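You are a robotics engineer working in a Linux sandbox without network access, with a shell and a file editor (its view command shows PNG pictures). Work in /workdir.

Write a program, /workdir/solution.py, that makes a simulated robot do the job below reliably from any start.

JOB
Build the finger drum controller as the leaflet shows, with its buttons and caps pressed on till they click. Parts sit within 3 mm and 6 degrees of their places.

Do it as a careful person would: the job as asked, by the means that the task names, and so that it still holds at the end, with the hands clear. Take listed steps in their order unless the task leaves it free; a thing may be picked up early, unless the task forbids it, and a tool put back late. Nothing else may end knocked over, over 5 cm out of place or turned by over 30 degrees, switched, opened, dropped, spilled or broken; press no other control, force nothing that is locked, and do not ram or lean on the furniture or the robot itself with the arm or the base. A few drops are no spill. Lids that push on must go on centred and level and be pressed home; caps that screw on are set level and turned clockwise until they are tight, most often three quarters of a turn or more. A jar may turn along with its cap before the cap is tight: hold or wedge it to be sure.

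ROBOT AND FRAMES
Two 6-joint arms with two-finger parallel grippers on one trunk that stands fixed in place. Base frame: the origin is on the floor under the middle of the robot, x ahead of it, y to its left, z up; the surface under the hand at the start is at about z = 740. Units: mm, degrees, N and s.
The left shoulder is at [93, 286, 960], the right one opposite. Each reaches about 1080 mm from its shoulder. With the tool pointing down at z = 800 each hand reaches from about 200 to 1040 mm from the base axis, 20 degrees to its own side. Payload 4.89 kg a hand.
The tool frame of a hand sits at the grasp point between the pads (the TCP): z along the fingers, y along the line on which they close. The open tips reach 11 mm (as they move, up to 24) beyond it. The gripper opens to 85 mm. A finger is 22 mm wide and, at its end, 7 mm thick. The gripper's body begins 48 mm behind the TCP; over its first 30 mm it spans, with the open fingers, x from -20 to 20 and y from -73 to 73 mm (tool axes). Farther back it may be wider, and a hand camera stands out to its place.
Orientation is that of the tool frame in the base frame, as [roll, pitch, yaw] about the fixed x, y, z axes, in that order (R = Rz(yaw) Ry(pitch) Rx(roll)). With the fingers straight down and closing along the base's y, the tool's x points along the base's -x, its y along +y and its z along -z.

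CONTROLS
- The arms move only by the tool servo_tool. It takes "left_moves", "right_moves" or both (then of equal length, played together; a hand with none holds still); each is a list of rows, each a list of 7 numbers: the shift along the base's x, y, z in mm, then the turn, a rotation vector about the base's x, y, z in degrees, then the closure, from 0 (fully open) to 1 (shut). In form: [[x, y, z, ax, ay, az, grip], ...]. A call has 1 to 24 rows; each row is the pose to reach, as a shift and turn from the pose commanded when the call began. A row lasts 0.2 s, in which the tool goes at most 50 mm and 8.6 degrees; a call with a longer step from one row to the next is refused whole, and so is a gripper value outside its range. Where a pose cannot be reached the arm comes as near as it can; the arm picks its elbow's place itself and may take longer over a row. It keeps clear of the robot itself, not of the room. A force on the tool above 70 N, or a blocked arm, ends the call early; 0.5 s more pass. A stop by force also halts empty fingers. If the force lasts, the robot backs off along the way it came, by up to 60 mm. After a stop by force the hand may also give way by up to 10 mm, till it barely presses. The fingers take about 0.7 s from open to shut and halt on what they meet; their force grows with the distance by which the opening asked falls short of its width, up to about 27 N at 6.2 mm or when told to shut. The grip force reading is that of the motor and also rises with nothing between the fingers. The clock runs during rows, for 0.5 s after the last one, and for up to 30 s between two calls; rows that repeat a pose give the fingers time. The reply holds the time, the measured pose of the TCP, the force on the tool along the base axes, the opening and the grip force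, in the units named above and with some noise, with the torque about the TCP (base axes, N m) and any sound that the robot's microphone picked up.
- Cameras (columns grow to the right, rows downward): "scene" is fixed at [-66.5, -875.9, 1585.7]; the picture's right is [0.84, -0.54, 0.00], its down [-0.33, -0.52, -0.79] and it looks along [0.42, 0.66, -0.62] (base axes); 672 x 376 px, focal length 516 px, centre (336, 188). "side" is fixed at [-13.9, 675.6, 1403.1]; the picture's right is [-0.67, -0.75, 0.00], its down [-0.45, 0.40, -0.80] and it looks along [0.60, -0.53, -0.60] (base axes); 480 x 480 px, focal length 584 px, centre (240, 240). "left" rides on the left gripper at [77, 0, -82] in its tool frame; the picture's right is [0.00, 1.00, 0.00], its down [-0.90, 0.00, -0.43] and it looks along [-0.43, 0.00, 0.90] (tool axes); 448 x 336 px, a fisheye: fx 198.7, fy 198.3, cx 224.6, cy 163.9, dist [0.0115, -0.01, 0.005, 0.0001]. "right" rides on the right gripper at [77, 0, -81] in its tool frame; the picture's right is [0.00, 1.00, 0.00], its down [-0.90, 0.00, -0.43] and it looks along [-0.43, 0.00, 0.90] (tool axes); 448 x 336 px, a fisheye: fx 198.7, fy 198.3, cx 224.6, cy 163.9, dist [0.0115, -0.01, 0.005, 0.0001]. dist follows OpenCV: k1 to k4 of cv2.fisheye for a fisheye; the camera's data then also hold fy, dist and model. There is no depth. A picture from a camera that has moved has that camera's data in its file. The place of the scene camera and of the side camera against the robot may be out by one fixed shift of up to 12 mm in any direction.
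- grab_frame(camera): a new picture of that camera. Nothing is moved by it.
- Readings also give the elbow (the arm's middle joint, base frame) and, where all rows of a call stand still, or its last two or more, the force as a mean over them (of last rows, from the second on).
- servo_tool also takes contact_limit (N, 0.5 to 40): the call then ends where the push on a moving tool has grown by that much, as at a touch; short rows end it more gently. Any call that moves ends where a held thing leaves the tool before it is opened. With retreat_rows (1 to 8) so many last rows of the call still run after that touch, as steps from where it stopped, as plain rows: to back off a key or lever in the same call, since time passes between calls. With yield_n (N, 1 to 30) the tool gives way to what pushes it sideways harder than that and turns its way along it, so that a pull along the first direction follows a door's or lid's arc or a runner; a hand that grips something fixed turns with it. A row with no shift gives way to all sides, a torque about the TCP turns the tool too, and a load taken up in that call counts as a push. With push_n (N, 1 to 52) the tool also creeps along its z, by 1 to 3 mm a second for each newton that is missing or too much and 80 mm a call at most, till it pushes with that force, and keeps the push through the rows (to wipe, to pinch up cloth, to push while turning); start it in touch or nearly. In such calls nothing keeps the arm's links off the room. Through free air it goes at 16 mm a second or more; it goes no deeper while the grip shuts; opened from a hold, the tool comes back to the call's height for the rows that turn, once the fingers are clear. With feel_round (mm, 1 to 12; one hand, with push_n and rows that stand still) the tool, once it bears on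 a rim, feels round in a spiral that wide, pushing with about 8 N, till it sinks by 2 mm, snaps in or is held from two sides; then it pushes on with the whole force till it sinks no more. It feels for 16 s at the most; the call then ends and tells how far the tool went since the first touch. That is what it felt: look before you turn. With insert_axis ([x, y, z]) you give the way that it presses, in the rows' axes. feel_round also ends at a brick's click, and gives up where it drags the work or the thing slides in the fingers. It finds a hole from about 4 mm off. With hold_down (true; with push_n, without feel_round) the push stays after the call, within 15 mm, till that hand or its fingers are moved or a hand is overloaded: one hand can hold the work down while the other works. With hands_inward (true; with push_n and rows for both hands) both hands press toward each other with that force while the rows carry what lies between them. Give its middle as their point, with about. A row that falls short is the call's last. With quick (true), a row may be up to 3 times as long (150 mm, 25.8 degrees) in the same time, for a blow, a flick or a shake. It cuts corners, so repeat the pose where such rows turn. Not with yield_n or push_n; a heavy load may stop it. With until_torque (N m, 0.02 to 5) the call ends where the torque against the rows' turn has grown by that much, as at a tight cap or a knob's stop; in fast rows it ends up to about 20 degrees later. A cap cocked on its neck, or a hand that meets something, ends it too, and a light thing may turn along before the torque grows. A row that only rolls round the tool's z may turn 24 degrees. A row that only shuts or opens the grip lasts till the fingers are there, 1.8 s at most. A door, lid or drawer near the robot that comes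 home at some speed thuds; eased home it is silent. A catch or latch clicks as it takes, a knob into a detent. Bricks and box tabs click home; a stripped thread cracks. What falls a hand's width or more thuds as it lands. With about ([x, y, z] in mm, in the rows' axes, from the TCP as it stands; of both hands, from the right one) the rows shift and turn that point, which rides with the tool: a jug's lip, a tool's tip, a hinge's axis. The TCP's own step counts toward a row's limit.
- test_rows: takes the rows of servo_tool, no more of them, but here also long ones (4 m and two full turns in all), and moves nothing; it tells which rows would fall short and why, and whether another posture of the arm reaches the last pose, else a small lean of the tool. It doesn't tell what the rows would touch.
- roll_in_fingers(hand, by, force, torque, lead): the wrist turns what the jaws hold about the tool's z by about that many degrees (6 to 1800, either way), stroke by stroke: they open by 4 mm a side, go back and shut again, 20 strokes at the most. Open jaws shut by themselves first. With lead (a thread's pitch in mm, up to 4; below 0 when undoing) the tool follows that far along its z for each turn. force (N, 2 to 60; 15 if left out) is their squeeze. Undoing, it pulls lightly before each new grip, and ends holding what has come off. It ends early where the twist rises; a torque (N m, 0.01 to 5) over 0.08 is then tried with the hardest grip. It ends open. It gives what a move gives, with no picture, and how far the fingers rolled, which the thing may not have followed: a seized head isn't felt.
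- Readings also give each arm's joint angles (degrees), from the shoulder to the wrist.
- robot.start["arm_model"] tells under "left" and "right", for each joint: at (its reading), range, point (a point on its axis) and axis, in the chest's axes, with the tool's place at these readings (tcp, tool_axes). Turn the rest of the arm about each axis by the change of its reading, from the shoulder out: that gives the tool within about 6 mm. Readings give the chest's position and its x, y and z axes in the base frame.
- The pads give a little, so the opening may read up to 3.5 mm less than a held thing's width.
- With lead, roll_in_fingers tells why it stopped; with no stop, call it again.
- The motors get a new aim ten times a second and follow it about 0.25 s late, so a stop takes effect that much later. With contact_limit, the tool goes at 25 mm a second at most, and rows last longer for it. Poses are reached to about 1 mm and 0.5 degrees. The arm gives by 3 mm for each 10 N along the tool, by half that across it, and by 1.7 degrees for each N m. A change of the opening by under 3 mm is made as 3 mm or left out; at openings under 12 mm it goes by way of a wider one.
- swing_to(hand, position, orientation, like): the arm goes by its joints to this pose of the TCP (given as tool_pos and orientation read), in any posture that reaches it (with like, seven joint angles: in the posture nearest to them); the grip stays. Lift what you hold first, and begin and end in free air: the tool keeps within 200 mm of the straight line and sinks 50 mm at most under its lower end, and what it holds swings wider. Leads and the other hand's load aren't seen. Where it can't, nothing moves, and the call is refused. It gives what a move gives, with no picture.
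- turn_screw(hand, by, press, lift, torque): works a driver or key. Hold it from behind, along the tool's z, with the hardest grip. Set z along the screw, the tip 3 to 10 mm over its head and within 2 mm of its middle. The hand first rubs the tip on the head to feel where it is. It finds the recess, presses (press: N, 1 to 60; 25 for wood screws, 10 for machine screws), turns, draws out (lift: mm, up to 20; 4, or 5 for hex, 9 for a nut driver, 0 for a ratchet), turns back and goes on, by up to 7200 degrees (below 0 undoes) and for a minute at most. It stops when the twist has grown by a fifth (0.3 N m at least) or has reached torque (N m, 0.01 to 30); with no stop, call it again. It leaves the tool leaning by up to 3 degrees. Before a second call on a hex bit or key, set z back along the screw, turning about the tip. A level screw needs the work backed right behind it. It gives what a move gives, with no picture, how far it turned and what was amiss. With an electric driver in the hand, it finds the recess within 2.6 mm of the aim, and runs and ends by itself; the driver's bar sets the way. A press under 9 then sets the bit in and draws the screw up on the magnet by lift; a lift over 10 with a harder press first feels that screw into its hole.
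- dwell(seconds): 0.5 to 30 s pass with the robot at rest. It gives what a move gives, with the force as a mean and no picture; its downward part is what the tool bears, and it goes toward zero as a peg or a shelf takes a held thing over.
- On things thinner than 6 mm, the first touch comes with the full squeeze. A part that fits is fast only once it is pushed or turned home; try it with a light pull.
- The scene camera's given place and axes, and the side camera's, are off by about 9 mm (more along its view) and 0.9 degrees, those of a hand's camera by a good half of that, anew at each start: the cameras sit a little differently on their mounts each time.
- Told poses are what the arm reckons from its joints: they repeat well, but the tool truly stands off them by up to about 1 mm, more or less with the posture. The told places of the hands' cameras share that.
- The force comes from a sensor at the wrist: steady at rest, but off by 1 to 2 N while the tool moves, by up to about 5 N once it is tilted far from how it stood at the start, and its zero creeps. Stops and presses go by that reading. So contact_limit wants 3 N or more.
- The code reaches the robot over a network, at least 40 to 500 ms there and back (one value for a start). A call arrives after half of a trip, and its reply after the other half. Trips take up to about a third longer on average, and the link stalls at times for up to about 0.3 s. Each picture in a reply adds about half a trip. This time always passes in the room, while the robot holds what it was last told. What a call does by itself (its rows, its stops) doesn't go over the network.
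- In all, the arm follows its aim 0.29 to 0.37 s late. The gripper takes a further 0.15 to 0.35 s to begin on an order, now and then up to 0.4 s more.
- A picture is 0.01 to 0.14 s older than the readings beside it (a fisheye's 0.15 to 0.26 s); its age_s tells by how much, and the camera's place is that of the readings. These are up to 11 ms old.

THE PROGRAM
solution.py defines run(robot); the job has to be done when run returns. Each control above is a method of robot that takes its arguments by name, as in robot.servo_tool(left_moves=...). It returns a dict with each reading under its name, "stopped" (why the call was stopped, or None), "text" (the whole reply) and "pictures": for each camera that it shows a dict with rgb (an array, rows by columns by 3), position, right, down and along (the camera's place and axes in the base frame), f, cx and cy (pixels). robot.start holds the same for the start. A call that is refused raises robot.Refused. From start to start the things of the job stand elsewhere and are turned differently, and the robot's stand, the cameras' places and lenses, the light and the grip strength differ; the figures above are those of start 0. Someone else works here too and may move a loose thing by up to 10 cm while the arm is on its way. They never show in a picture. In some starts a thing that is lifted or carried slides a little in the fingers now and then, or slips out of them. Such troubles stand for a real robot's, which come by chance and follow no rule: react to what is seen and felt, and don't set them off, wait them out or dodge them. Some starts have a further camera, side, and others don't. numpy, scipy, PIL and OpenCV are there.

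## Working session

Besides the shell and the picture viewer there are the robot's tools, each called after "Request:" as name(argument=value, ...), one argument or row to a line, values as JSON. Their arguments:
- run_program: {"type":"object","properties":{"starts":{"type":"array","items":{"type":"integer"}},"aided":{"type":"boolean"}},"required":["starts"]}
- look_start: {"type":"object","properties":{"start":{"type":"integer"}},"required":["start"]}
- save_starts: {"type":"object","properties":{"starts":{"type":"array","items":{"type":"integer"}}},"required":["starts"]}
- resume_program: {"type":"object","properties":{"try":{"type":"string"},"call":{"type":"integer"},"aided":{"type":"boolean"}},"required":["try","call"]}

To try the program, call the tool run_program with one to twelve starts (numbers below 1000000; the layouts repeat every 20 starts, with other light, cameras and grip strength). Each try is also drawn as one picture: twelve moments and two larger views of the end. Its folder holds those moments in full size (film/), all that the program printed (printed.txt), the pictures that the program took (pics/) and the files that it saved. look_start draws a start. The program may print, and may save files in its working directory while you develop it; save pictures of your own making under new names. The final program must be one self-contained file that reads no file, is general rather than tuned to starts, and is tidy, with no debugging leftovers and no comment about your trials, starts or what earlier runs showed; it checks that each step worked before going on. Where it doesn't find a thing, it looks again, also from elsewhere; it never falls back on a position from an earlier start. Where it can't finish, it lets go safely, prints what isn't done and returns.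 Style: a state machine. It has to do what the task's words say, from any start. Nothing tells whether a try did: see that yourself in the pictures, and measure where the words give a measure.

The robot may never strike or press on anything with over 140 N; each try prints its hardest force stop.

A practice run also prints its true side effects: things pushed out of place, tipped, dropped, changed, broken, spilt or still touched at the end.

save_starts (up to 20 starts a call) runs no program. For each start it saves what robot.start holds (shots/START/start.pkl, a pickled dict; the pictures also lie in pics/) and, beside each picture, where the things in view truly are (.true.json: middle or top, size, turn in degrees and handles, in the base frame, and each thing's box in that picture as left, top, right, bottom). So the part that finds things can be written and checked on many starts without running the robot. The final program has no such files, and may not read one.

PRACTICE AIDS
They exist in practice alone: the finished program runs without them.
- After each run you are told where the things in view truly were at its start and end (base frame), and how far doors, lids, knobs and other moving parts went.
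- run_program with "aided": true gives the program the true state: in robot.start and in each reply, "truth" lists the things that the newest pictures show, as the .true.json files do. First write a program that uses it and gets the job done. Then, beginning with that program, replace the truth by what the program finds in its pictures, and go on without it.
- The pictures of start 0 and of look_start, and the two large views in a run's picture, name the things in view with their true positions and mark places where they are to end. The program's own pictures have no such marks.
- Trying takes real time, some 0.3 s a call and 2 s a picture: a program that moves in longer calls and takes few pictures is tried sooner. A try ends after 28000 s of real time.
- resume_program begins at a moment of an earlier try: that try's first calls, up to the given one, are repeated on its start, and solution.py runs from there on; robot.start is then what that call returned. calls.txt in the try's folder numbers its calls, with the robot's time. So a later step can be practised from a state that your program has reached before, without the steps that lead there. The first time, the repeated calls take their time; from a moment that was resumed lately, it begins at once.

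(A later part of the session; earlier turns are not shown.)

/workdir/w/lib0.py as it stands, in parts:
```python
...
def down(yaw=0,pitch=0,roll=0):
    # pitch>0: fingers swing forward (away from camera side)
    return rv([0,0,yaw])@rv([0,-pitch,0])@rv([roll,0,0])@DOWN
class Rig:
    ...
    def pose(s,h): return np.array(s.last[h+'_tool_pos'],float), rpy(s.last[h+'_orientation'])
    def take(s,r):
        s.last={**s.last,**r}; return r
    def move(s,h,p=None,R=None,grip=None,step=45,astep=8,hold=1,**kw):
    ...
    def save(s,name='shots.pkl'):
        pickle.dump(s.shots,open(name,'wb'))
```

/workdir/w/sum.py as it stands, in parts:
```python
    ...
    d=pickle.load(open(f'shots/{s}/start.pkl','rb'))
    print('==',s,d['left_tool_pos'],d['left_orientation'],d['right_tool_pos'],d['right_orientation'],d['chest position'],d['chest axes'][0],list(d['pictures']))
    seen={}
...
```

View /workdir/w/m.png

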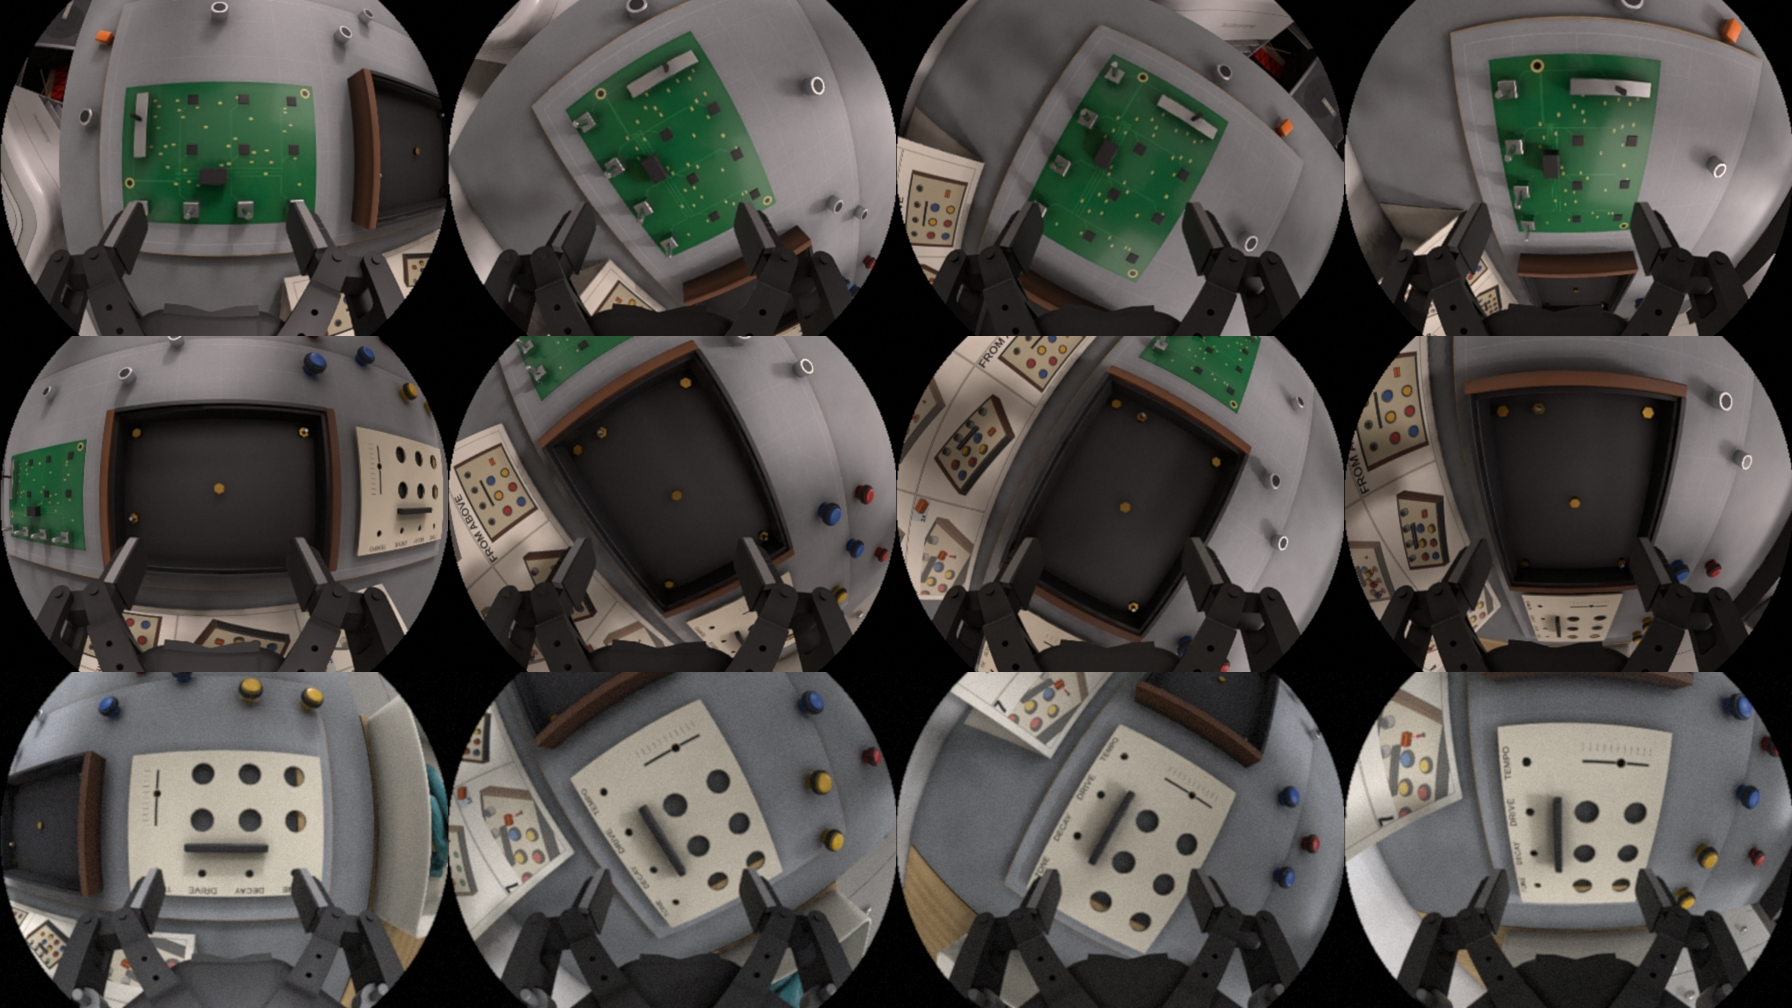

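```bash
cd /workdir; cat > w/vis0.py <<'E'
import numpy as np, cv2, pickle
from scipy.spatial.transform import Rotation as Rot
from scipy.optimize import least_squares
from scipy import ndimage as ndi
class View:
    def __init__(s,pic,corr=np.zeros(7)):
        s.pic=pic; s.rgb=pic['rgb']; s.set(corr)
    def set(s,corr):
        pic=s.pic
        R=np.array([pic['right'],pic['down'],pic['along']],float).T
        u,_,v=np.linalg.svd(R); R=u@v
        s.p=np.array(pic['position'])+R@corr[:3]
        s.R=R@Rot.from_rotvec(corr[3:6],degrees=True).as_matrix()
        k=1+(corr[6] if len(corr)>6 else 0)
        s.f=np.array([pic['f'],pic.get('fy',pic['f'])])*k; s.c=np.array([pic['cx'],pic['cy']])+(corr[7:9] if len(corr)>8 else 0)
        s.k=pic.get('dist')
        return s
    def proj(s,P):
        q=(np.asarray(P,float)-s.p)@s.R
        if s.k is None: return q[...,:2]/q[...,2:]*s.f+s.c
        r=np.hypot(q[...,0],q[...,1])+1e-9; t=np.arctan2(r,q[...,2]); t2=t*t; k=s.k
        d=t*(1+t2*(k[0]+t2*(k[1]+t2*(k[2]+t2*k[3]))))
        return q[...,:2]*(d/r)[...,None]*s.f+s.c
    def ray(s,uv):
        a=(np.asarray(uv,float)-s.c)/s.f
        if s.k is None:
            q=np.concatenate([a,np.ones_like(a[...,:1])],-1); q/=np.linalg.norm(q,axis=-1,keepdims=True); return q@s.R.T
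        d=np.hypot(a[...,0],a[...,1])+1e-9; t=d.copy(); k=s.k
        for _ in range(5):
            t2=t*t; t=d/(1+t2*(k[0]+t2*(k[1]+t2*(k[2]+t2*k[3]))))
        q=np.concatenate([a*(np.sin(t)/d)[...,None],np.cos(t)[...,None]],-1)
        return q@s.R.T
    def hit(s,uv,z):
        d=s.ray(uv); return s.p+d*((z-s.p[2])/d[...,2])[...,None]
    def warp(s,P,img=None):
        uv=s.proj(P).astype(np.float32)
        return cv2.remap(s.rgb if img is None else img,uv[...,0],uv[...,1],cv2.INTER_CUBIC)
def plane(c,ex,ey,hw,hh,res):
    a=np.arange(-hw,hw+1e-6,res); b=np.arange(-hh,hh+1e-6,res)
    return np.array(c,float)+a[None,:,None]*np.array(ex,float)+b[:,None,None]*np.array(ey,float)
def grid(img,hw,hh,res,step=10):
    img=img.copy(); o=img.copy()
    for a in range(-int(hw//step)*step,int(hw)+1,step):
        x=int(round((a+hw)/res)); cv2.line(o,(x,0),(x,img.shape[0]),(0,255,255),1); cv2.putText(img,str(a),(x+1,10),0,0.35,(255,255,255)); cv2.putText(o,str(a),(x+1,10),0,0.35,(255,255,255))
    for a in range(-int(hh//step)*step,int(hh)+1,step):
        y=int(round((a+hh)/res)); cv2.line(o,(0,y),(img.shape[1],y),(0,255,255),1); cv2.putText(img,str(-a),(0,y-1),0,0.35,(255,255,255)); cv2.putText(o,str(-a),(0,y-1),0,0.35,(255,255,255))
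    return cv2.addWeighted(img,0.75,o,0.25,0)
E
cat > w/ba0.py <<'E'
from vis0 import *
S=pickle.load(open('/workdir/runs/004_start0/shots.pkl','rb'))
def blobs(img,feat,th,lo,hi):
    lab,n=ndi.label(feat>th); out=[]
    for i,sl in enumerate(ndi.find_objects(lab)):
        m=lab==i+1; a=m.sum()
        if lo<=a<=hi:
            m=ndi.binary_dilation(m,iterations=1); w=np.clip(feat-th*0.5,0,th*1.0)*m
            out.append(ndi.center_of_mass(w)[::-1])
    return np.array(out)
def pads(rgb):
    f=rgb.astype(np.float32); g=cv2.medianBlur(rgb,11).astype(np.float32)
    green=(g[...,1]-g[...,0]>25)
    return blobs(rgb,(f[...,0]-g[...,0])*green,35,2,30)
V=[View(s) for s in S[:10]]
obs=[pads(v.rgb) for v in V]
print([len(o) for o in obs])
P=V[0].hit(obs[0],751.)
corr=np.zeros(9)
# coarse shift per view
M=[]
for i,v in enumerate(V):
    Q=v.hit(obs[i],751.); D=(Q[:,None]-P[None])[...,:2].reshape(-1,2); D=D[np.linalg.norm(D,axis=1)<20]
    cnt=(np.linalg.norm(D[:,None]-D[None],axis=2)<2).sum(1); d=D[cnt.argmax()]
    dd=np.linalg.norm(Q[:,None,:2]-d-P[None,:,:2],axis=2)
    for j in range(len(P)):
        if dd[:,j].min()<2.5: M.append((i,j,*obs[i][dd[:,j].argmin()]))
    print(i,d.round(1),cnt.max())
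M=np.array(M); I=M[:,0].astype(int); J=M[:,1].astype(int)
for nc in (6,7,9):
  for slack in (0,0.3):
    def res(x):
        c=np.zeros(9); c[:nc]=x[:nc]; z=x[9]; Q=np.c_[x[40:].reshape(-1,2),np.full(len(P),z)]; r=[]
        e=x[10:40].reshape(10,3)
        for i,v in enumerate(V):
            m=I==i; r.append((v.set(c).proj(Q[J[m]]+e[i]*slack)-M[m,2:]).ravel())
        return np.concatenate(r+[e.ravel()*0.15,x[nc:9]])
    x0=np.r_[np.zeros(9),751,np.zeros(30),P[:,:2].ravel()]
    o=least_squares(res,x0,loss='soft_l1',f_scale=0.3)
    r=o.fun[:2*len(M)]
    print(nc,slack,o.x[:10].round(3),'med',np.median(abs(r)).round(3),'rms',r.std().round(3))
    if slack: print((o.x[10:40].reshape(10,3)*slack).round(2).T)
    if nc==6 and slack: np.save('corr_r0.npy',o.x[:7]); np.save('pads.npy',o.x[40:].reshape(-1,2))
E
cd w; python3 ba0.py
```

```text
[52, 43, 55, 42, 43, 49, 47, 49, 51, 46]
0 [0. 0.] 54
1 [-0.3  0.7] 34
2 [5.9 3.5] 37
3 [ 5.5 10.2] 37
4 [7.2 6.5] 28
5 [-0.3 -0.4] 36
6 [-5.6  4. ] 35
7 [-5.5 11. ] 45
8 [-6.2  7.3] 36
9 [0.7 0.3] 35
6 0 [ 3.94700e+00 -2.57000e-01  1.62430e+01 -1.25000e-01  6.89000e-01
  1.09000e-01 -0.00000e+00  0.00000e+00  0.00000e+00  7.50428e+02] med 0.114 rms 0.235
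6 0.3 [ 4.41600e+00  7.20000e-02  2.65130e+01 -4.60000e-02  4.48000e-01
  7.16000e-01 -0.00000e+00 -0.00000e+00 -0.00000e+00  7.50467e+02] med 0.053 rms 0.189
[[-0.11 -0.06  0.01 -0.1  -0.02  0.04  0.03 -0.09  0.06  0.25]
 [-0.17  0.13 -0.09 -0.13  0.12 -0.06 -0.02  0.09 -0.06  0.19]
 [ 0.02 -0.18 -0.    0.03 -0.02 -0.29  0.29  0.23 -0.21  0.12]]
7 0 [ 4.02400e+00 -3.65000e-01  1.41500e+01 -1.58000e-01  6.57000e-01
  1.60000e-01  1.10000e-02 -0.00000e+00 -0.00000e+00  7.50332e+02] med 0.109 rms 0.233
7 0.3 [ 4.48500e+00  6.00000e-03  2.38990e+01 -6.50000e-02  4.33000e-01
  7.21000e-01  8.00000e-03  0.00000e+00  0.00000e+00  7.50389e+02] med 0.055 rms 0.188
[[-0.12 -0.06  0.01 -0.09 -0.02  0.03  0.04 -0.09  0.06  0.25]
 [-0.18  0.13 -0.1  -0.14  0.12 -0.06 -0.02  0.1  -0.04  0.2 ]
 [-0.02 -0.14 -0.01  0.   -0.03 -0.26  0.28  0.18 -0.16  0.17]]
9 0 [ 3.72500e+00 -3.44000e-01  1.40740e+01 -1.14000e-01  3.10000e-02
  9.10000e-02  1.00000e-02 -2.50200e+00 -1.20000e-01  7.50337e+02] med 0.103 rms 0.23
9 0.3 [ 4.36000e+00  6.70000e-02  2.41380e+01 -2.01000e-01  1.92000e-01
  6.78000e-01  8.00000e-03 -9.62000e-01  5.50000e-01  7.50391e+02] med 0.055 rms 0.186
[[-0.12 -0.06  0.01 -0.09 -0.02  0.03  0.04 -0.08  0.06  0.25]
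 [-0.17  0.12 -0.09 -0.14  0.13 -0.07 -0.02  0.09 -0.04  0.19]
 [-0.03 -0.14 -0.02  0.01 -0.05 -0.25  0.29  0.2  -0.15  0.16]]
```

```bash
cd /workdir/w; python3 - <<'E'
import re
s=open('ba0.py').read()
s=s.replace("V=[View(s) for s in S[:10]]","S3=pickle.load(open('/workdir/runs/003_start0/shots.pkl','rb'))\nV=[View(s) for s in S[:10]+[S3[i] for i in (0,2,3,4,5,7)]+[S[i] for i in (10,11,12,14,16)]]\nNV=len(V)")
s=s.replace("x[40:]","x[10+3*NV:]").replace("x[10:40].reshape(10,3)","x[10:10+3*NV].reshape(NV,3)").replace("np.zeros(30)","np.zeros(3*NV)")
s=s.replace("for i,v in enumerate(V):\n    Q=","for i,v in enumerate(V):\n    if len(obs[i])<4: continue\n    Q=")
s=s.replace("    for j in range(len(P)):","    if cnt.max()<5: continue\n    for j in range(len(P)):")
s=s.replace("from vis0 import *","from vis0 import *\nnp.set_printoptions(suppress=True,linewidth=200)")
open('ba0.py','w').write(s)
E
python3 ba0.py
```

```text
[52, 43, 55, 42, 43, 49, 47, 49, 51, 46, 22, 9, 16, 43, 44, 20, 25, 11, 6, 0, 5]
0 [0. 0.] 54
1 [-0.3  0.7] 34
2 [5.9 3.5] 37
3 [ 5.5 10.2] 37
4 [7.2 6.5] 28
5 [-0.3 -0.4] 36
6 [-5.6  4. ] 35
7 [-5.5 11. ] 45
8 [-6.2  7.3] 36
9 [0.7 0.3] 35
10 [-0.4 -3.6] 19
11 [-3.7 -3.3] 5
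12 [-3.3 -5.5] 6
13 [-0.7  0.6] 34
14 [0.9 0.2] 38
15 [ 1.2 -9.2] 13
16 [ 1.3 -6.8] 18
17 [ 1.3 -9.2] 7
6 0 [  5.247   0.297   4.961   0.047   0.362   0.307  -0.     -0.     -0.    750.532] med 0.152 rms 0.479
6 0.3 [  5.087   0.21    4.599  -0.026   0.419   0.359   0.     -0.      0.    750.914] med 0.06 rms 0.221
[[ 0.04 -0.08 -0.01 -0.09 -0.02  0.09  0.14 -0.14  0.09  0.33  1.79 -0.54  0.21 -0.37  0.4  -0.66 -0.25 -0.02 -0.    0.   -0.  ]
 [-0.19  0.12 -0.03 -0.01  0.04 -0.2   0.02  0.01 -0.05  0.49 -0.04  0.15 -3.82  0.15  0.17  0.23  0.05 -0.21  0.    0.    0.  ]
 [ 0.08 -0.13 -0.02  0.15 -0.15 -0.25  0.38  0.25 -0.05  0.32 -0.21 -0.11  0.13 -0.11  0.14 -0.45 -0.21  0.24  0.    0.   -0.  ]]
7 0 [  4.455   0.141   6.81   -0.004   0.609   0.319  -0.009  -0.     -0.    750.654] med 0.144 rms 0.477
7 0.3 [  4.954   0.194   4.965  -0.03    0.462   0.357  -0.002  -0.     -0.    750.945] med 0.06 rms 0.222
[[ 0.04 -0.07 -0.   -0.08 -0.02  0.09  0.14 -0.13  0.1   0.34  1.64 -0.53  0.18 -0.37  0.41 -0.66 -0.24 -0.05 -0.   -0.   -0.  ]
 [-0.17  0.13 -0.02 -0.    0.04 -0.18  0.02  0.02 -0.07  0.48 -0.06  0.12 -3.86  0.16  0.17  0.25  0.04 -0.23 -0.   -0.    0.  ]
 [ 0.06 -0.17 -0.03  0.14 -0.15 -0.27  0.33  0.22 -0.11  0.26 -0.13 -0.1   0.11 -0.14  0.07 -0.31 -0.08  0.34 -0.    0.    0.  ]]
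9 0 [  3.738   0.407   7.72    0.555  -0.392   0.354  -0.013  -4.138  -1.568 750.567] med 0.151 rms 0.435
9 0.3 [  4.676   0.238   5.129  -0.039  -0.003   0.309  -0.003  -1.869   0.116 750.804] med 0.059 rms 0.22
[[-0.02 -0.06 -0.02 -0.09 -0.04  0.07  0.12 -0.14  0.06  0.33  1.5  -0.55  0.17 -0.38  0.39 -0.53 -0.16  0.04  0.    0.    0.  ]
 [-0.19  0.09 -0.02 -0.02  0.1  -0.17 -0.    0.04 -0.12  0.39  0.08  0.1  -3.87  0.14  0.13  0.29  0.06 -0.23  0.    0.    0.  ]
 [ 0.08 -0.17 -0.04  0.14 -0.17 -0.22  0.34  0.25 -0.09  0.24 -0.35 -0.13  0.09 -0.14  0.07 -0.22 -0.03  0.41  0.   -0.   -0.  ]]
```

```bash
cd /workdir/w; cat > ba1.py <<'E'
from vis0 import *
np.set_printoptions(suppress=True,linewidth=200)
S=pickle.load(open('/workdir/runs/004_start0/shots.pkl','rb'))
cr=np.load('corr_r0.npy')
def brass(v,P,r=7):
    uv=v.proj(P); x,y=np.round(uv).astype(int)
    if not(12<x<436 and 12<y<324): return None
    f=v.rgb.astype(np.float32); b=(f[...,0]-f[...,2])[y-r-3:y+r+4,x-r-3:x+r+4]
    lab,n=ndi.label(b>b[3:-3,3:-3].max()*0.5)
    i=np.unravel_index(b[3:-3,3:-3].argmax(),(2*r+1,2*r+1)); m=lab==lab[i[0]+3,i[1]+3]
    if b[m].max()<25 or not 20<m.sum()<130: return None
    m=ndi.binary_dilation(m); w=np.clip(b-6,0,np.median(b[m])*0.9)*m
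    c=np.array(ndi.center_of_mass(w)[::-1])+[x-r-3,y-r-3]
    return c
v=View(S[10],cr); print(v.hit(np.array([[219,153],[136,97],[303,96],[134,182]]),757).round(1))
v=View(S[14],cr); print(v.hit(np.array([[1502-1344,411-336],[1540-1344,409-336],[1648-1344,412-336],[1575-1344,503-336]]),757).round(1))
v=View(S[12],cr); print(v.hit(np.array([[669-448,584-336]]),757).round(1))
cv2.imwrite('m.png',np.vstack([grid(View(S[0],cr).warp(plane([643,-187,750.8],[0,-1,0],[-1,0,0],105,76,1/6))[:,:,::-1],105,76,1/6),
  grid(View(S[3],cr).warp(plane([643,-187,750.8],[0,-1,0],[-1,0,0],105,76,1/6))[:,:,::-1],105,76,1/6)]))
E
python3 ba1.py
```

```text
[[638.9  75.2 757. ]
 [577.8 -14.2 757. ]
 [577.4 163.7 757. ]
 [668.3 -13.3 757. ]]
[[698.8 -13.3 757. ]
 [666.6 -12.7 757. ]
 [576.2 -13.6 757. ]
 [637.2  76.1 757. ]]
[[698.8 164.6 757. ]]
```

View /workdir/w/m.png

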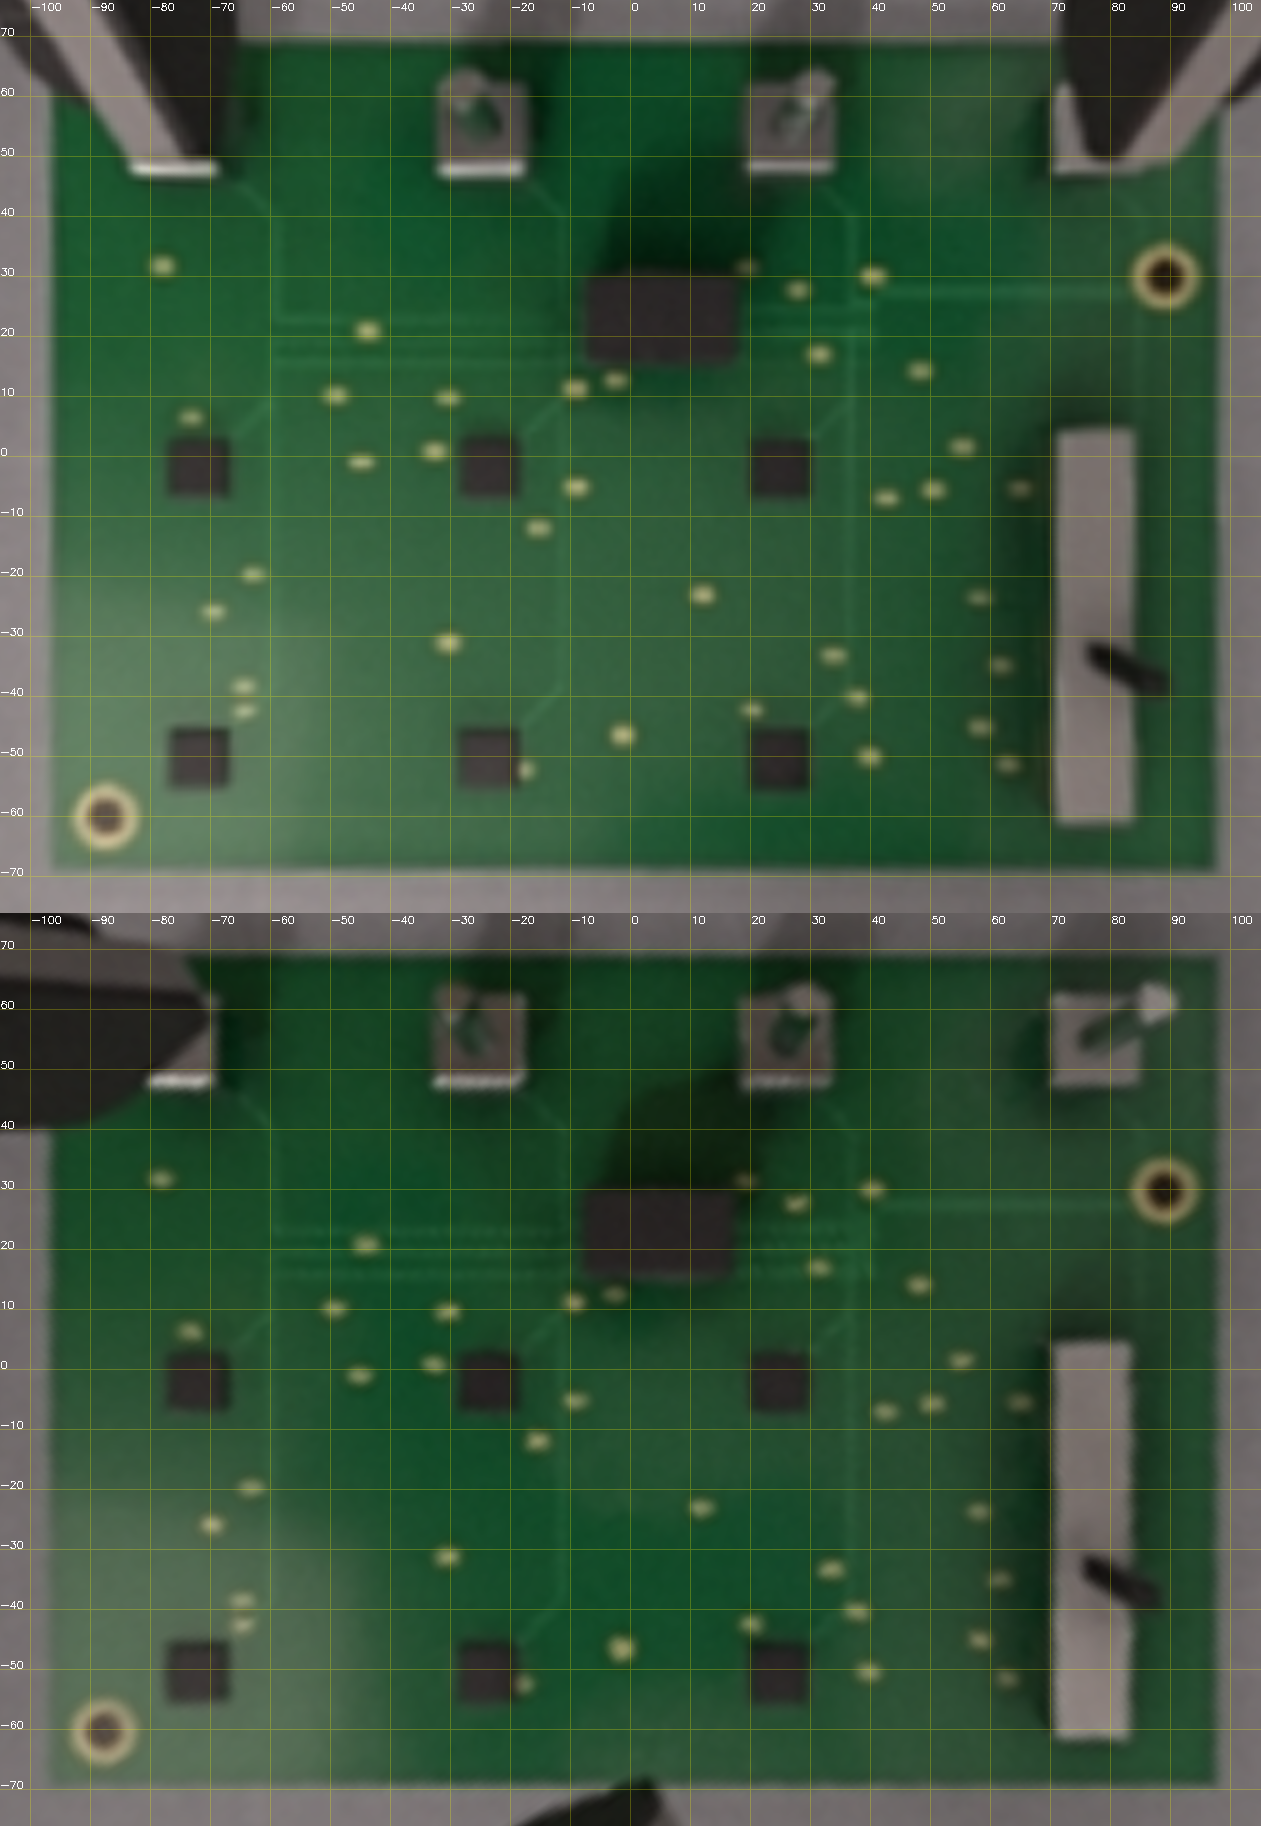

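```bash
cd /workdir/w; cat > ba2.py <<'E'
from vis0 import *
np.set_printoptions(suppress=True,linewidth=200)
S=pickle.load(open('/workdir/runs/004_start0/shots.pkl','rb'))
S3=pickle.load(open('/workdir/runs/003_start0/shots.pkl','rb'))
cr=np.load('corr_r0.npy')
def brass(v,P,r=7):
    uv=v.proj(P); x,y=np.round(uv).astype(int)
    if not(12<x<436 and 12<y<324): return None
    f=v.rgb.astype(np.float32); b=cv2.GaussianBlur(f[...,0]-f[...,2],(0,0),0.6)[y-r-3:y+r+4,x-r-3:x+r+4]; b=b-np.median(b)
    lab,n=ndi.label(b>b[3:-3,3:-3].max()*0.5)
    i=np.unravel_index(b[3:-3,3:-3].argmax(),(2*r+1,2*r+1)); m=lab==lab[i[0]+3,i[1]+3]
    if not m.any() or b[m].max()<20 or not 20<m.sum()<130 or m[0].any() or m[-1].any() or m[:,0].any() or m[:,-1].any(): return None
    m=ndi.binary_dilation(m); w=np.clip(b-4,0,np.median(b[m])*0.9)*m
    return np.array(ndi.center_of_mass(w)[::-1])+[x-r-3,y-r-3]
P0=np.array([[638,75,755],[577,-13,755],[698,-13,755],[698,163,755],[577,163,755],[667,-13,755]],float)
def solve(V,c0,P,fixP=False,fixc=False):
  for it in range(3):
    M=[]
    for i,v in enumerate(V):
        v.set(c0)
        for j in range(4):
            c=brass(v,P[j],9 if it==0 else 6)
            if c is not None: M.append((i,j,*c))
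    M=np.array(M);I=M[:,0].astype(int); J=M[:,1].astype(int); n=len(V)
    def res(x):
        Q=x[6:18].reshape(4,3); e=x[18:].reshape(n,3); r=[]
        for i,v in enumerate(V):
            m=I==i; r.append((v.set(x[:6]).proj(Q[J[m]]+e[i])-M[m,2:]).ravel())
        d=(Q-P[:4]); d=d-d.mean(0)
        return np.concatenate(r+[e.ravel()*0.7,(x[:6]-c0[:6])*(10 if fixc else .01),d.ravel()*(10 if fixP else 0)])
    o=least_squares(res,np.r_[c0[:6],P[:4].ravel(),np.zeros(3*n)],loss='soft_l1',f_scale=0.3)
    c0=o.x[:6]; P=o.x[6:18].reshape(4,3); r=o.fun[:2*len(M)]
  print(len(M),c0.round(2),np.median(abs(r)).round(3),r.std().round(3)); print(P.round(2)); print(o.x[18:].reshape(n,3).round(2).T)
  return c0,P
c,P=solve([View(s) for s in S[10:20]],cr,P0,fixc=True)
solve([View(s) for s in S[10:20]],cr,P,fixP=True)
cl,PL=solve([View(s) for s in S[20:30]],np.zeros(6),P,fixP=True)
np.save('corr_l0.npy',cl)
k=1/6
cv2.imwrite('m.png',np.vstack([grid(View(S[30],cl).warp(plane([638,340,760],[0,-1,0],[-1,0,0],120,84,k))[:,:,::-1],120,84,k),
 grid(np.clip(View(S[10],cr).warp(plane([638,75,782],[0,-1,0],[-1,0,0],120,84,k))[:,:,::-1]*2.,0,255).astype(np.uint8),120,84,k)]))
E
python3 ba2.py
```

```text
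32 [ 5.08  0.2   4.6  -0.    0.39  0.36] 0.063 0.177
[[637.9   74.71 758.62]
 [577.84 -13.33 759.18]
 [697.85 -13.56 758.35]
 [698.27 162.99 758.42]]
[[ 0.01 -0.01  0.05 -0.07 -0.06 -0.09 -0.01 -0.04  0.01  0.21]
 [ 0.14  0.13  0.05  0.08 -0.1  -0.06  0.02 -0.24 -0.14  0.09]
 [-0.08 -0.19  0.13  0.08  0.21 -0.29  0.17  0.01  0.02 -0.08]]
32 [ 5.01 -0.15  4.86 -0.06  0.4   0.36] 0.058 0.174
[[637.88  74.69 758.34]
 [577.82 -13.34 758.9 ]
 [697.83 -13.57 758.07]
 [698.24 162.97 758.14]]
[[-0.09 -0.01  0.08  0.06  0.02 -0.15 -0.07 -0.01 -0.02  0.19]
 [ 0.12  0.11 -0.    0.01 -0.09  0.01  0.07 -0.11 -0.12 -0.  ]
 [-0.08 -0.21  0.12  0.07  0.2  -0.29  0.16  0.02  0.03 -0.05]]
31 [-3.    0.39 -8.61 -0.33  0.35  0.01] 0.078 0.119
[[636.9   74.05 757.89]
 [576.82 -13.98 758.45]
 [696.85 -14.2  757.61]
 [697.25 162.33 757.68]]
[[-0.01  0.04  0.01 -0.04 -0.02 -0.01  0.04 -0.07 -0.09  0.15]
 [-0.38  0.24  0.14 -0.08 -0.12  0.03  0.2  -0.05 -0.01 -0.02]
 [ 0.01 -0.13  0.03  0.11  0.03 -0.05 -0.1   0.01 -0.1   0.2 ]]
```

View /workdir/w/m.png

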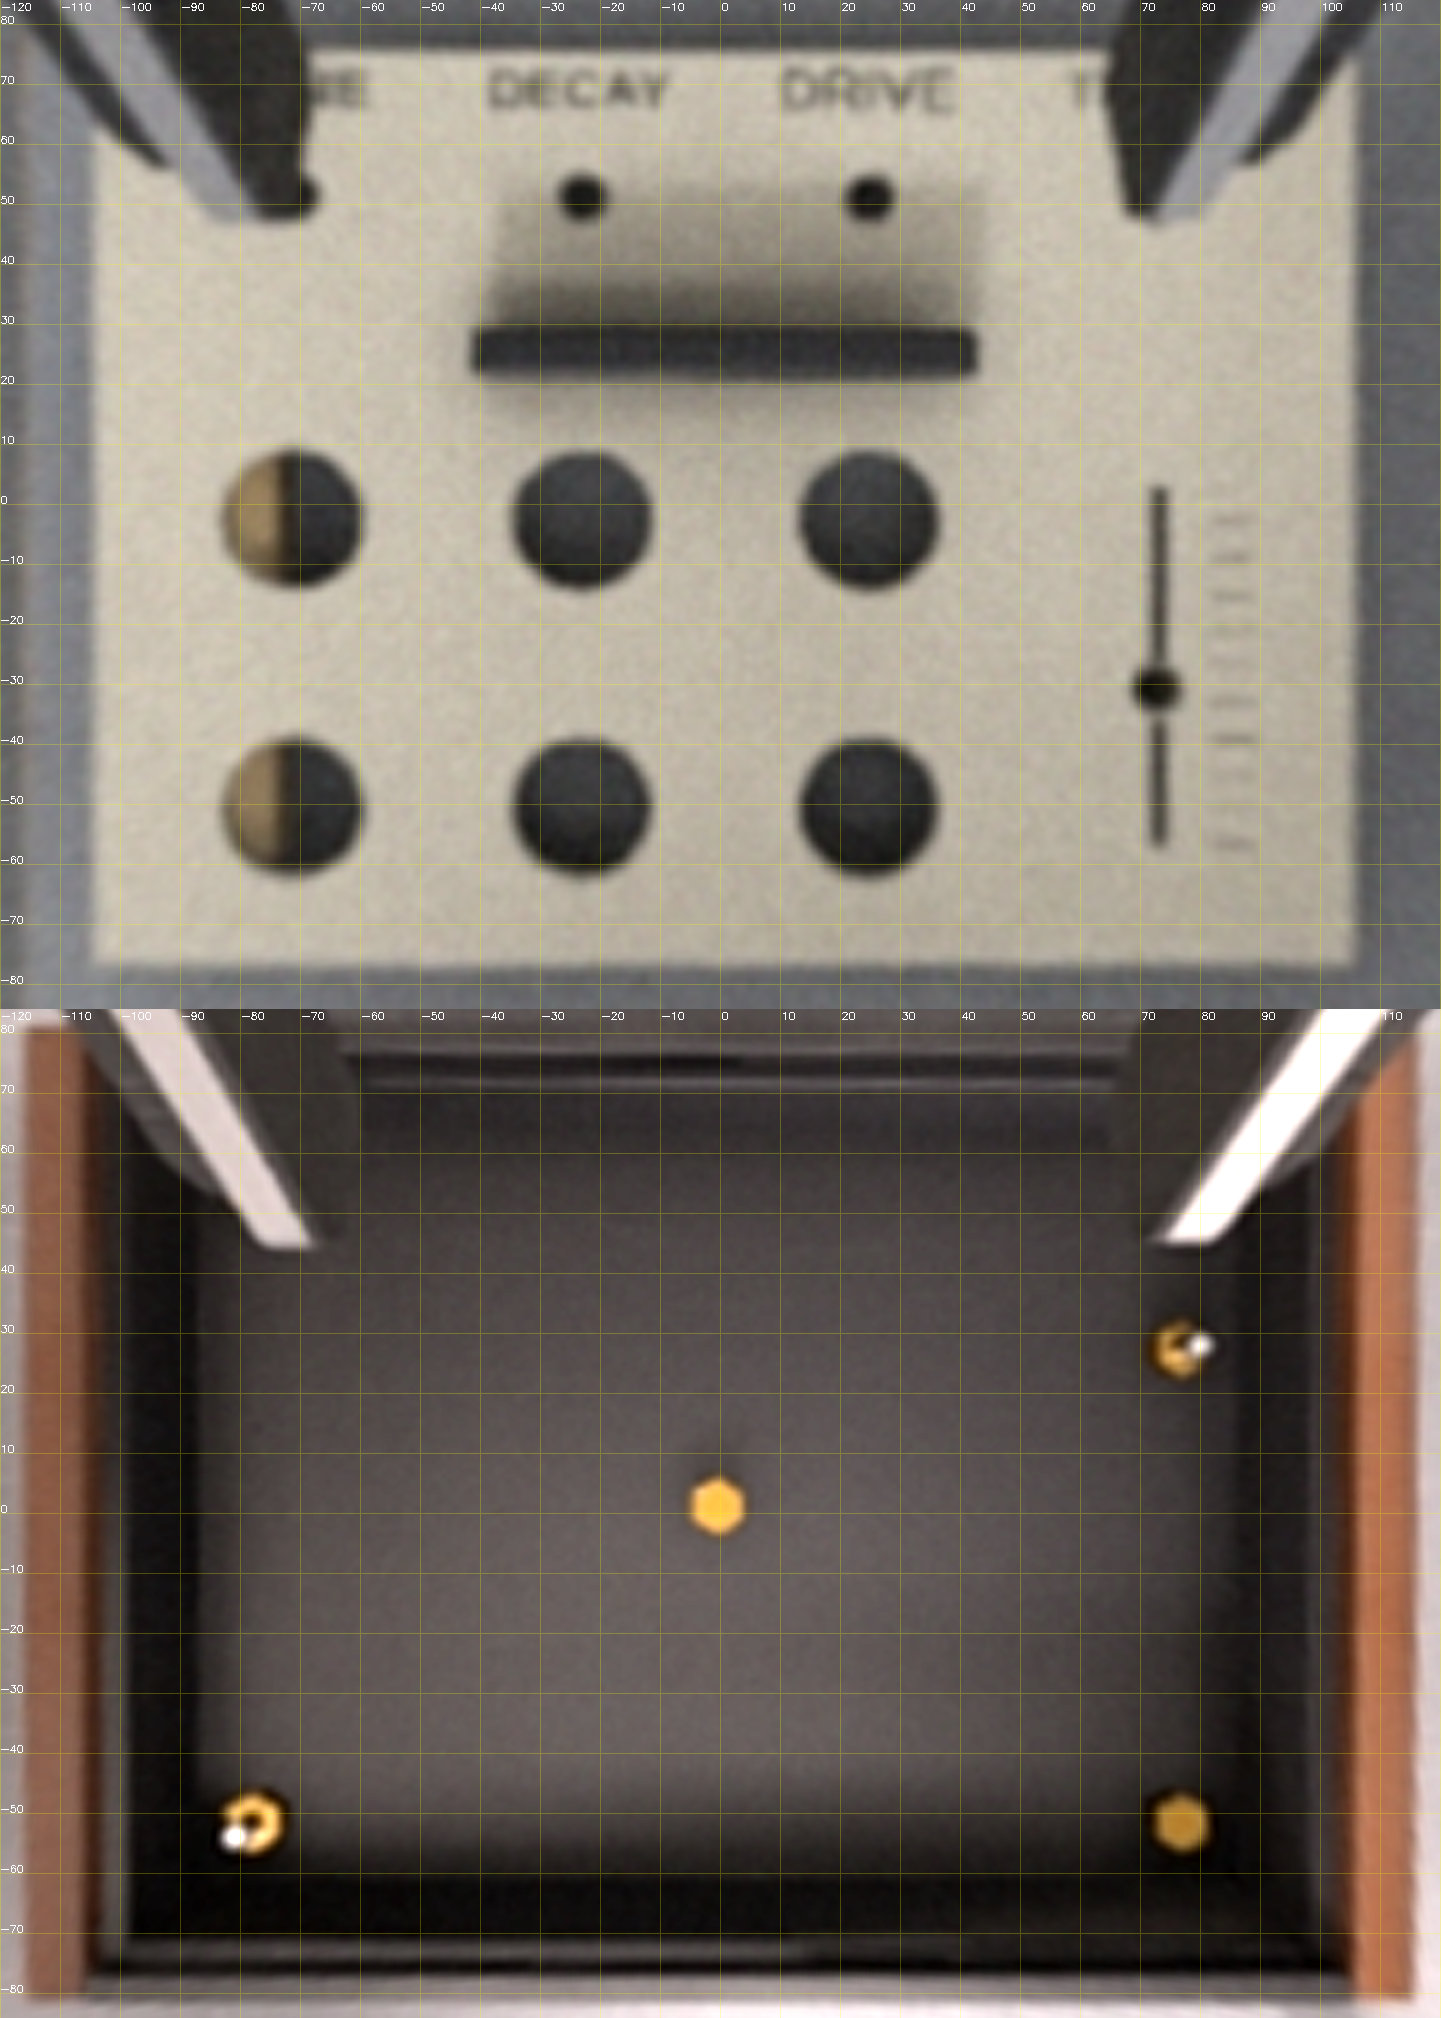

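```bash
cd /workdir; cat > solution.py <<'E'
import sys,os
sys.path.insert(0,'/workdir/w')
from lib0 import *
np.set_printoptions(suppress=True,linewidth=200)
def run(robot):
    g=Rig(robot); h='right'
    g.move(h,[400,-100,850],down(),hold=2)
    def rel(d,n=2,grip=0,**kw):
        p0,R0=g.pose(h)
        r=g.take(robot.servo_tool(right_moves=[[*d,0,0,0,grip]]*n,**kw))
        print(d,kw,(g.pose(h)[0]-p0).round(1),g.pose(h)[0],r['right_orientation'],r['right_wrist_force'],r['right_opening'],r['right_finger_force'],r['stopped'],r['t'])
        return r
    for d in [0.45]*3+[0.55]*4+[0.7]*4+[1.0]*5+[1.5]*4+[3,-3,3,-3,3,-3]: rel([d,0,0])
    for i in range(4): rel([0,0,-5])
    for gr in [0.25,0.5,0.6,0.7,0.8,0.9,0.95,1]: rel([0,0,0],1,gr)
    g.grip[h]=1
    g.move(h,[400,-100,775],down(),hold=2)
    r=rel([0,0,-20],1,1,contact_limit=4); print(r['text'])
    rel([0,0,0],3,1)
    rel([0,0,5],2,1)
    r=rel([0,0,0],10,1,push_n=10); print(r['text'][:200])
    rel([0,0,0],3,1)
    r=rel([0,0,0],10,1,push_n=30)
    rel([0,0,0],3,1)
    rel([0,0,15],3,1)
    for gr in (0.65,0.4,0):
        g.move(h,[400,-100,772],down(),grip=gr,hold=4)
        rel([0,0,0],15,gr,push_n=4)
        rel([0,0,15],3,gr)
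E
```

```text
(no output)
```

Request:
run_program(
  starts=[0],
)

```text
start 0: the program ran to its end; ended at 78 s after 57 calls; force stops 1, the hardest at 70 N; side effects: none; picture: runs/005_start0/film.png
truly, at the start (base frame, mm): controller case middle [638.0, 75.0, 766.0], turned -90.0 degrees; green circuit board middle [643.0, -187.0, 766.0], turned -90.0 degrees; cream top panel middle [638.0, 340.0, 765.0], turned -90.0 degrees; red arcade button middle [398.0, 211.0, 753.0], turned -78.0 degrees; yellow arcade button middle [481.0, 445.0, 762.0], turned -136.0 degrees; blue arcade button middle [485.0, 188.0, 762.0], turned 68.0 degrees; blue arcade button middle [440.0, 283.0, 762.0], turned -104.0 degrees; red arcade button middle [343.0, 383.0, 753.0], turned -106.0 degrees; yellow arcade button middle [479.0, 368.0, 762.0], turned -158.0 degrees; silver encoder cap middle [446.0, 19.0, 757.0], turned 40.0 degrees; silver encoder cap middle [499.0, -38.0, 757.0], turned 178.0 degrees; silver encoder cap middle [487.0, -186.0, 757.0], turned 116.0 degrees; silver encoder cap middle [602.0, -332.0, 748.0], turned 87.0 degrees; orange fader cap middle [496.0, -330.0, 747.0], turned -115.0 degrees; grey project board middle [593.0, 75.0, 748.0], turned -90.0 degrees; teal band t-shirt middle [628.0, 669.0, 776.0], its own corners (two of the hem, then the upper outer ends) [[623.0, 748.0, 745.0], [631.0, 676.0, 745.0], [529.0, 619.0, 745.0], [704.0, 723.0, 745.0]], the middle of its top edge [605.0, 585.0, 749.0], 21% lying open
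truly, at the end (base frame, mm): controller case middle [638.0, 75.0, 766.0], turned -90.0 degrees; green circuit board middle [643.0, -187.0, 766.0], turned -90.0 degrees; cream top panel middle [638.0, 340.0, 765.0], turned -90.0 degrees; red arcade button middle [398.0, 211.0, 753.0], turned -78.0 degrees; yellow arcade button middle [481.0, 445.0, 762.0], turned -136.0 degrees; blue arcade button middle [485.0, 188.0, 762.0], turned 68.0 degrees; blue arcade button middle [440.0, 283.0, 762.0], turned -104.0 degrees; red arcade button middle [343.0, 383.0, 753.0], turned -106.0 degrees; yellow arcade button middle [479.0, 368.0, 762.0], turned -158.0 degrees; silver encoder cap middle [446.0, 19.0, 757.0], turned 40.0 degrees; silver encoder cap middle [499.0, -38.0, 757.0], turned 178.0 degrees; silver encoder cap middle [487.0, -186.0, 757.0], turned 116.0 degrees; silver encoder cap middle [602.0, -332.0, 748.0], turned 87.0 degrees; orange fader cap middle [496.0, -330.0, 747.0], turned -115.0 degrees; grey project board middle [593.0, 75.0, 748.0], turned -90.0 degrees; teal band t-shirt middle [628.0, 669.0, 776.0], its own corners (two of the hem, then the upper outer ends) [[623.0, 748.0, 745.0], [631.0, 676.0, 745.0], [529.0, 619.0, 745.0], [704.0, 723.0, 745.0]], the middle of its top edge [605.0, 585.0, 749.0], 21% lying open
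4.9
right_finger_force: 2.7
right_joint angles: [26.6, 22.5, 0.0, 129.4, 151.9, 90.1, 26.6]
right_elbow: [202.0, -341.0, 1352.9]
right joints allow a turn about the tool's z of: [140.0, -200.0]
chest position: [0.0, 0.1, 960.0]
chest axes: [[1.0, 0.0, 0.0], [0.0, 1.0, 0.0], [0.0, 0.0, 1.0]]
stops so far: 1, the hardest at 70 N
stopped in row 1 (right hand): the force on the tool passed its limit at 70 N (the readings are from after the stop); the commanded pose is now the measured one
[0, 0, 0] {} [ 0.1  0.1 -0.1] [ 399.8 -100.1  764.6] [180.0, 0.0, -180.0] [-0.1, 0.2, -0.1] 0.0 0.1 None 48.4
[0, 0, 5] {} [0.  0.  4.7] [ 399.8 -100.1  769.3] [-179.9, 0.0, -180.0] [-0.3, -0.1, 0.0] 0.0 0.0 None 49.4
[0, 0, 0] {'push_n': 10} [ 0.1  0.1 -5.1] [ 399.9 -100.   764.2] [-179.9, 0.1, -180.0] [-2.7, -1.7, 11.7] 0.0 0.0 None 52.1
t: 52.1
left_tool_pos: [622.4, 419.5, 1096.5]
left_orientation: [-180.0, 0.0, 179.8]
left_wrist_force: [0.1, 0.4, -0.2]
left_mean force: [-0.03, 0.37, -0.38]
left_torque: [-0.05, -0.01, 0.02]
left_ope
[0, 0, 0] {} [0. 0. 0.] [ 399.9 -100.   764.2] [-179.9, 0.0, -180.0] [-2.8, -1.9, 11.4] 0.0 0.0 None 53.4
[0, 0, 0] {'push_n': 30} [0.  0.1 0. ] [399.9 -99.9 764.2] [-179.9, 0.1, -180.0] [-7.1, -4.2, 30.9] 0.0 0.2 None 56.0
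[0, 0, 0] {} [0. 0. 0.] [399.9 -99.9 764.2] [-179.9, 0.1, -180.0] [-6.9, -4.4, 30.8] 0.0 0.0 None 57.2
[0, 0, 15] {} [ 0.  -0.1  3.8] [ 399.9 -100.   768. ] [-179.9, 0.0, -180.0] [-0.4, 0.5, 0.1] 0.0 0.0 None 58.5
right -> [ 400. -100.  772.] err [-0.1  0.   0.2] [-0.1 -0.   0. ] F [-0.6, -0.2, -0.2] op 30.0 None t 60.1 []
[0, 0, 0] {'push_n': 4} [ 0.1  0.1 -8.3] [400.  -99.9 763.9] [180.0, 0.0, -180.0] [-1.0, -0.6, 2.9] 30.0 0.0 None 63.8
[0, 0, 15] {} [-0.2  0.  13.9] [399.8 -99.9 777.8] [-179.9, 0.0, -180.0] [-0.6, 0.3, -0.5] 30.0 0.0 None 65.1
right -> [ 400. -100.  772.] err [-0.2  0.2 -0.4] [-0.1 -0.   0. ] F [0.2, 0.3, 0.6] op 50.9 None t 66.7 []
[0, 0, 0] {'push_n': 4} [  0.1  -0.2 -10.5] [ 399.9 -100.   761.1] [180.0, 0.0, -180.0] [-0.9, -0.2, 5.9] 51.3 0.9 None 70.4
[0, 0, 15] {} [ 0.  -0.1 13.1] [ 399.9 -100.1  774.2] [-179.9, 0.0, -180.0] [0.0, -0.6, -1.0] 50.9 0.1 None 71.6
right -> [ 400. -100.  772.] err [ 0.  -0.2  0.2] [-0.1 -0.   0. ] F [0.1, 0.5, -0.2] op 84.7 None t 73.2 []
[0, 0, 0] {'push_n': 4} [  0.4   0.3 -18.5] [400.4 -99.9 753.7] [-179.9, 0.0, -180.0] [-0.1, 0.1, 0.1] 84.7 0.1 None 76.9
[0, 0, 15] {} [-0.2 -0.2 14.6] [ 400.2 -100.1  768.3] [-179.9, 0.0, -180.0] [0.1, 0.5, -0.4] 84.7 0.0 None 78.2
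```

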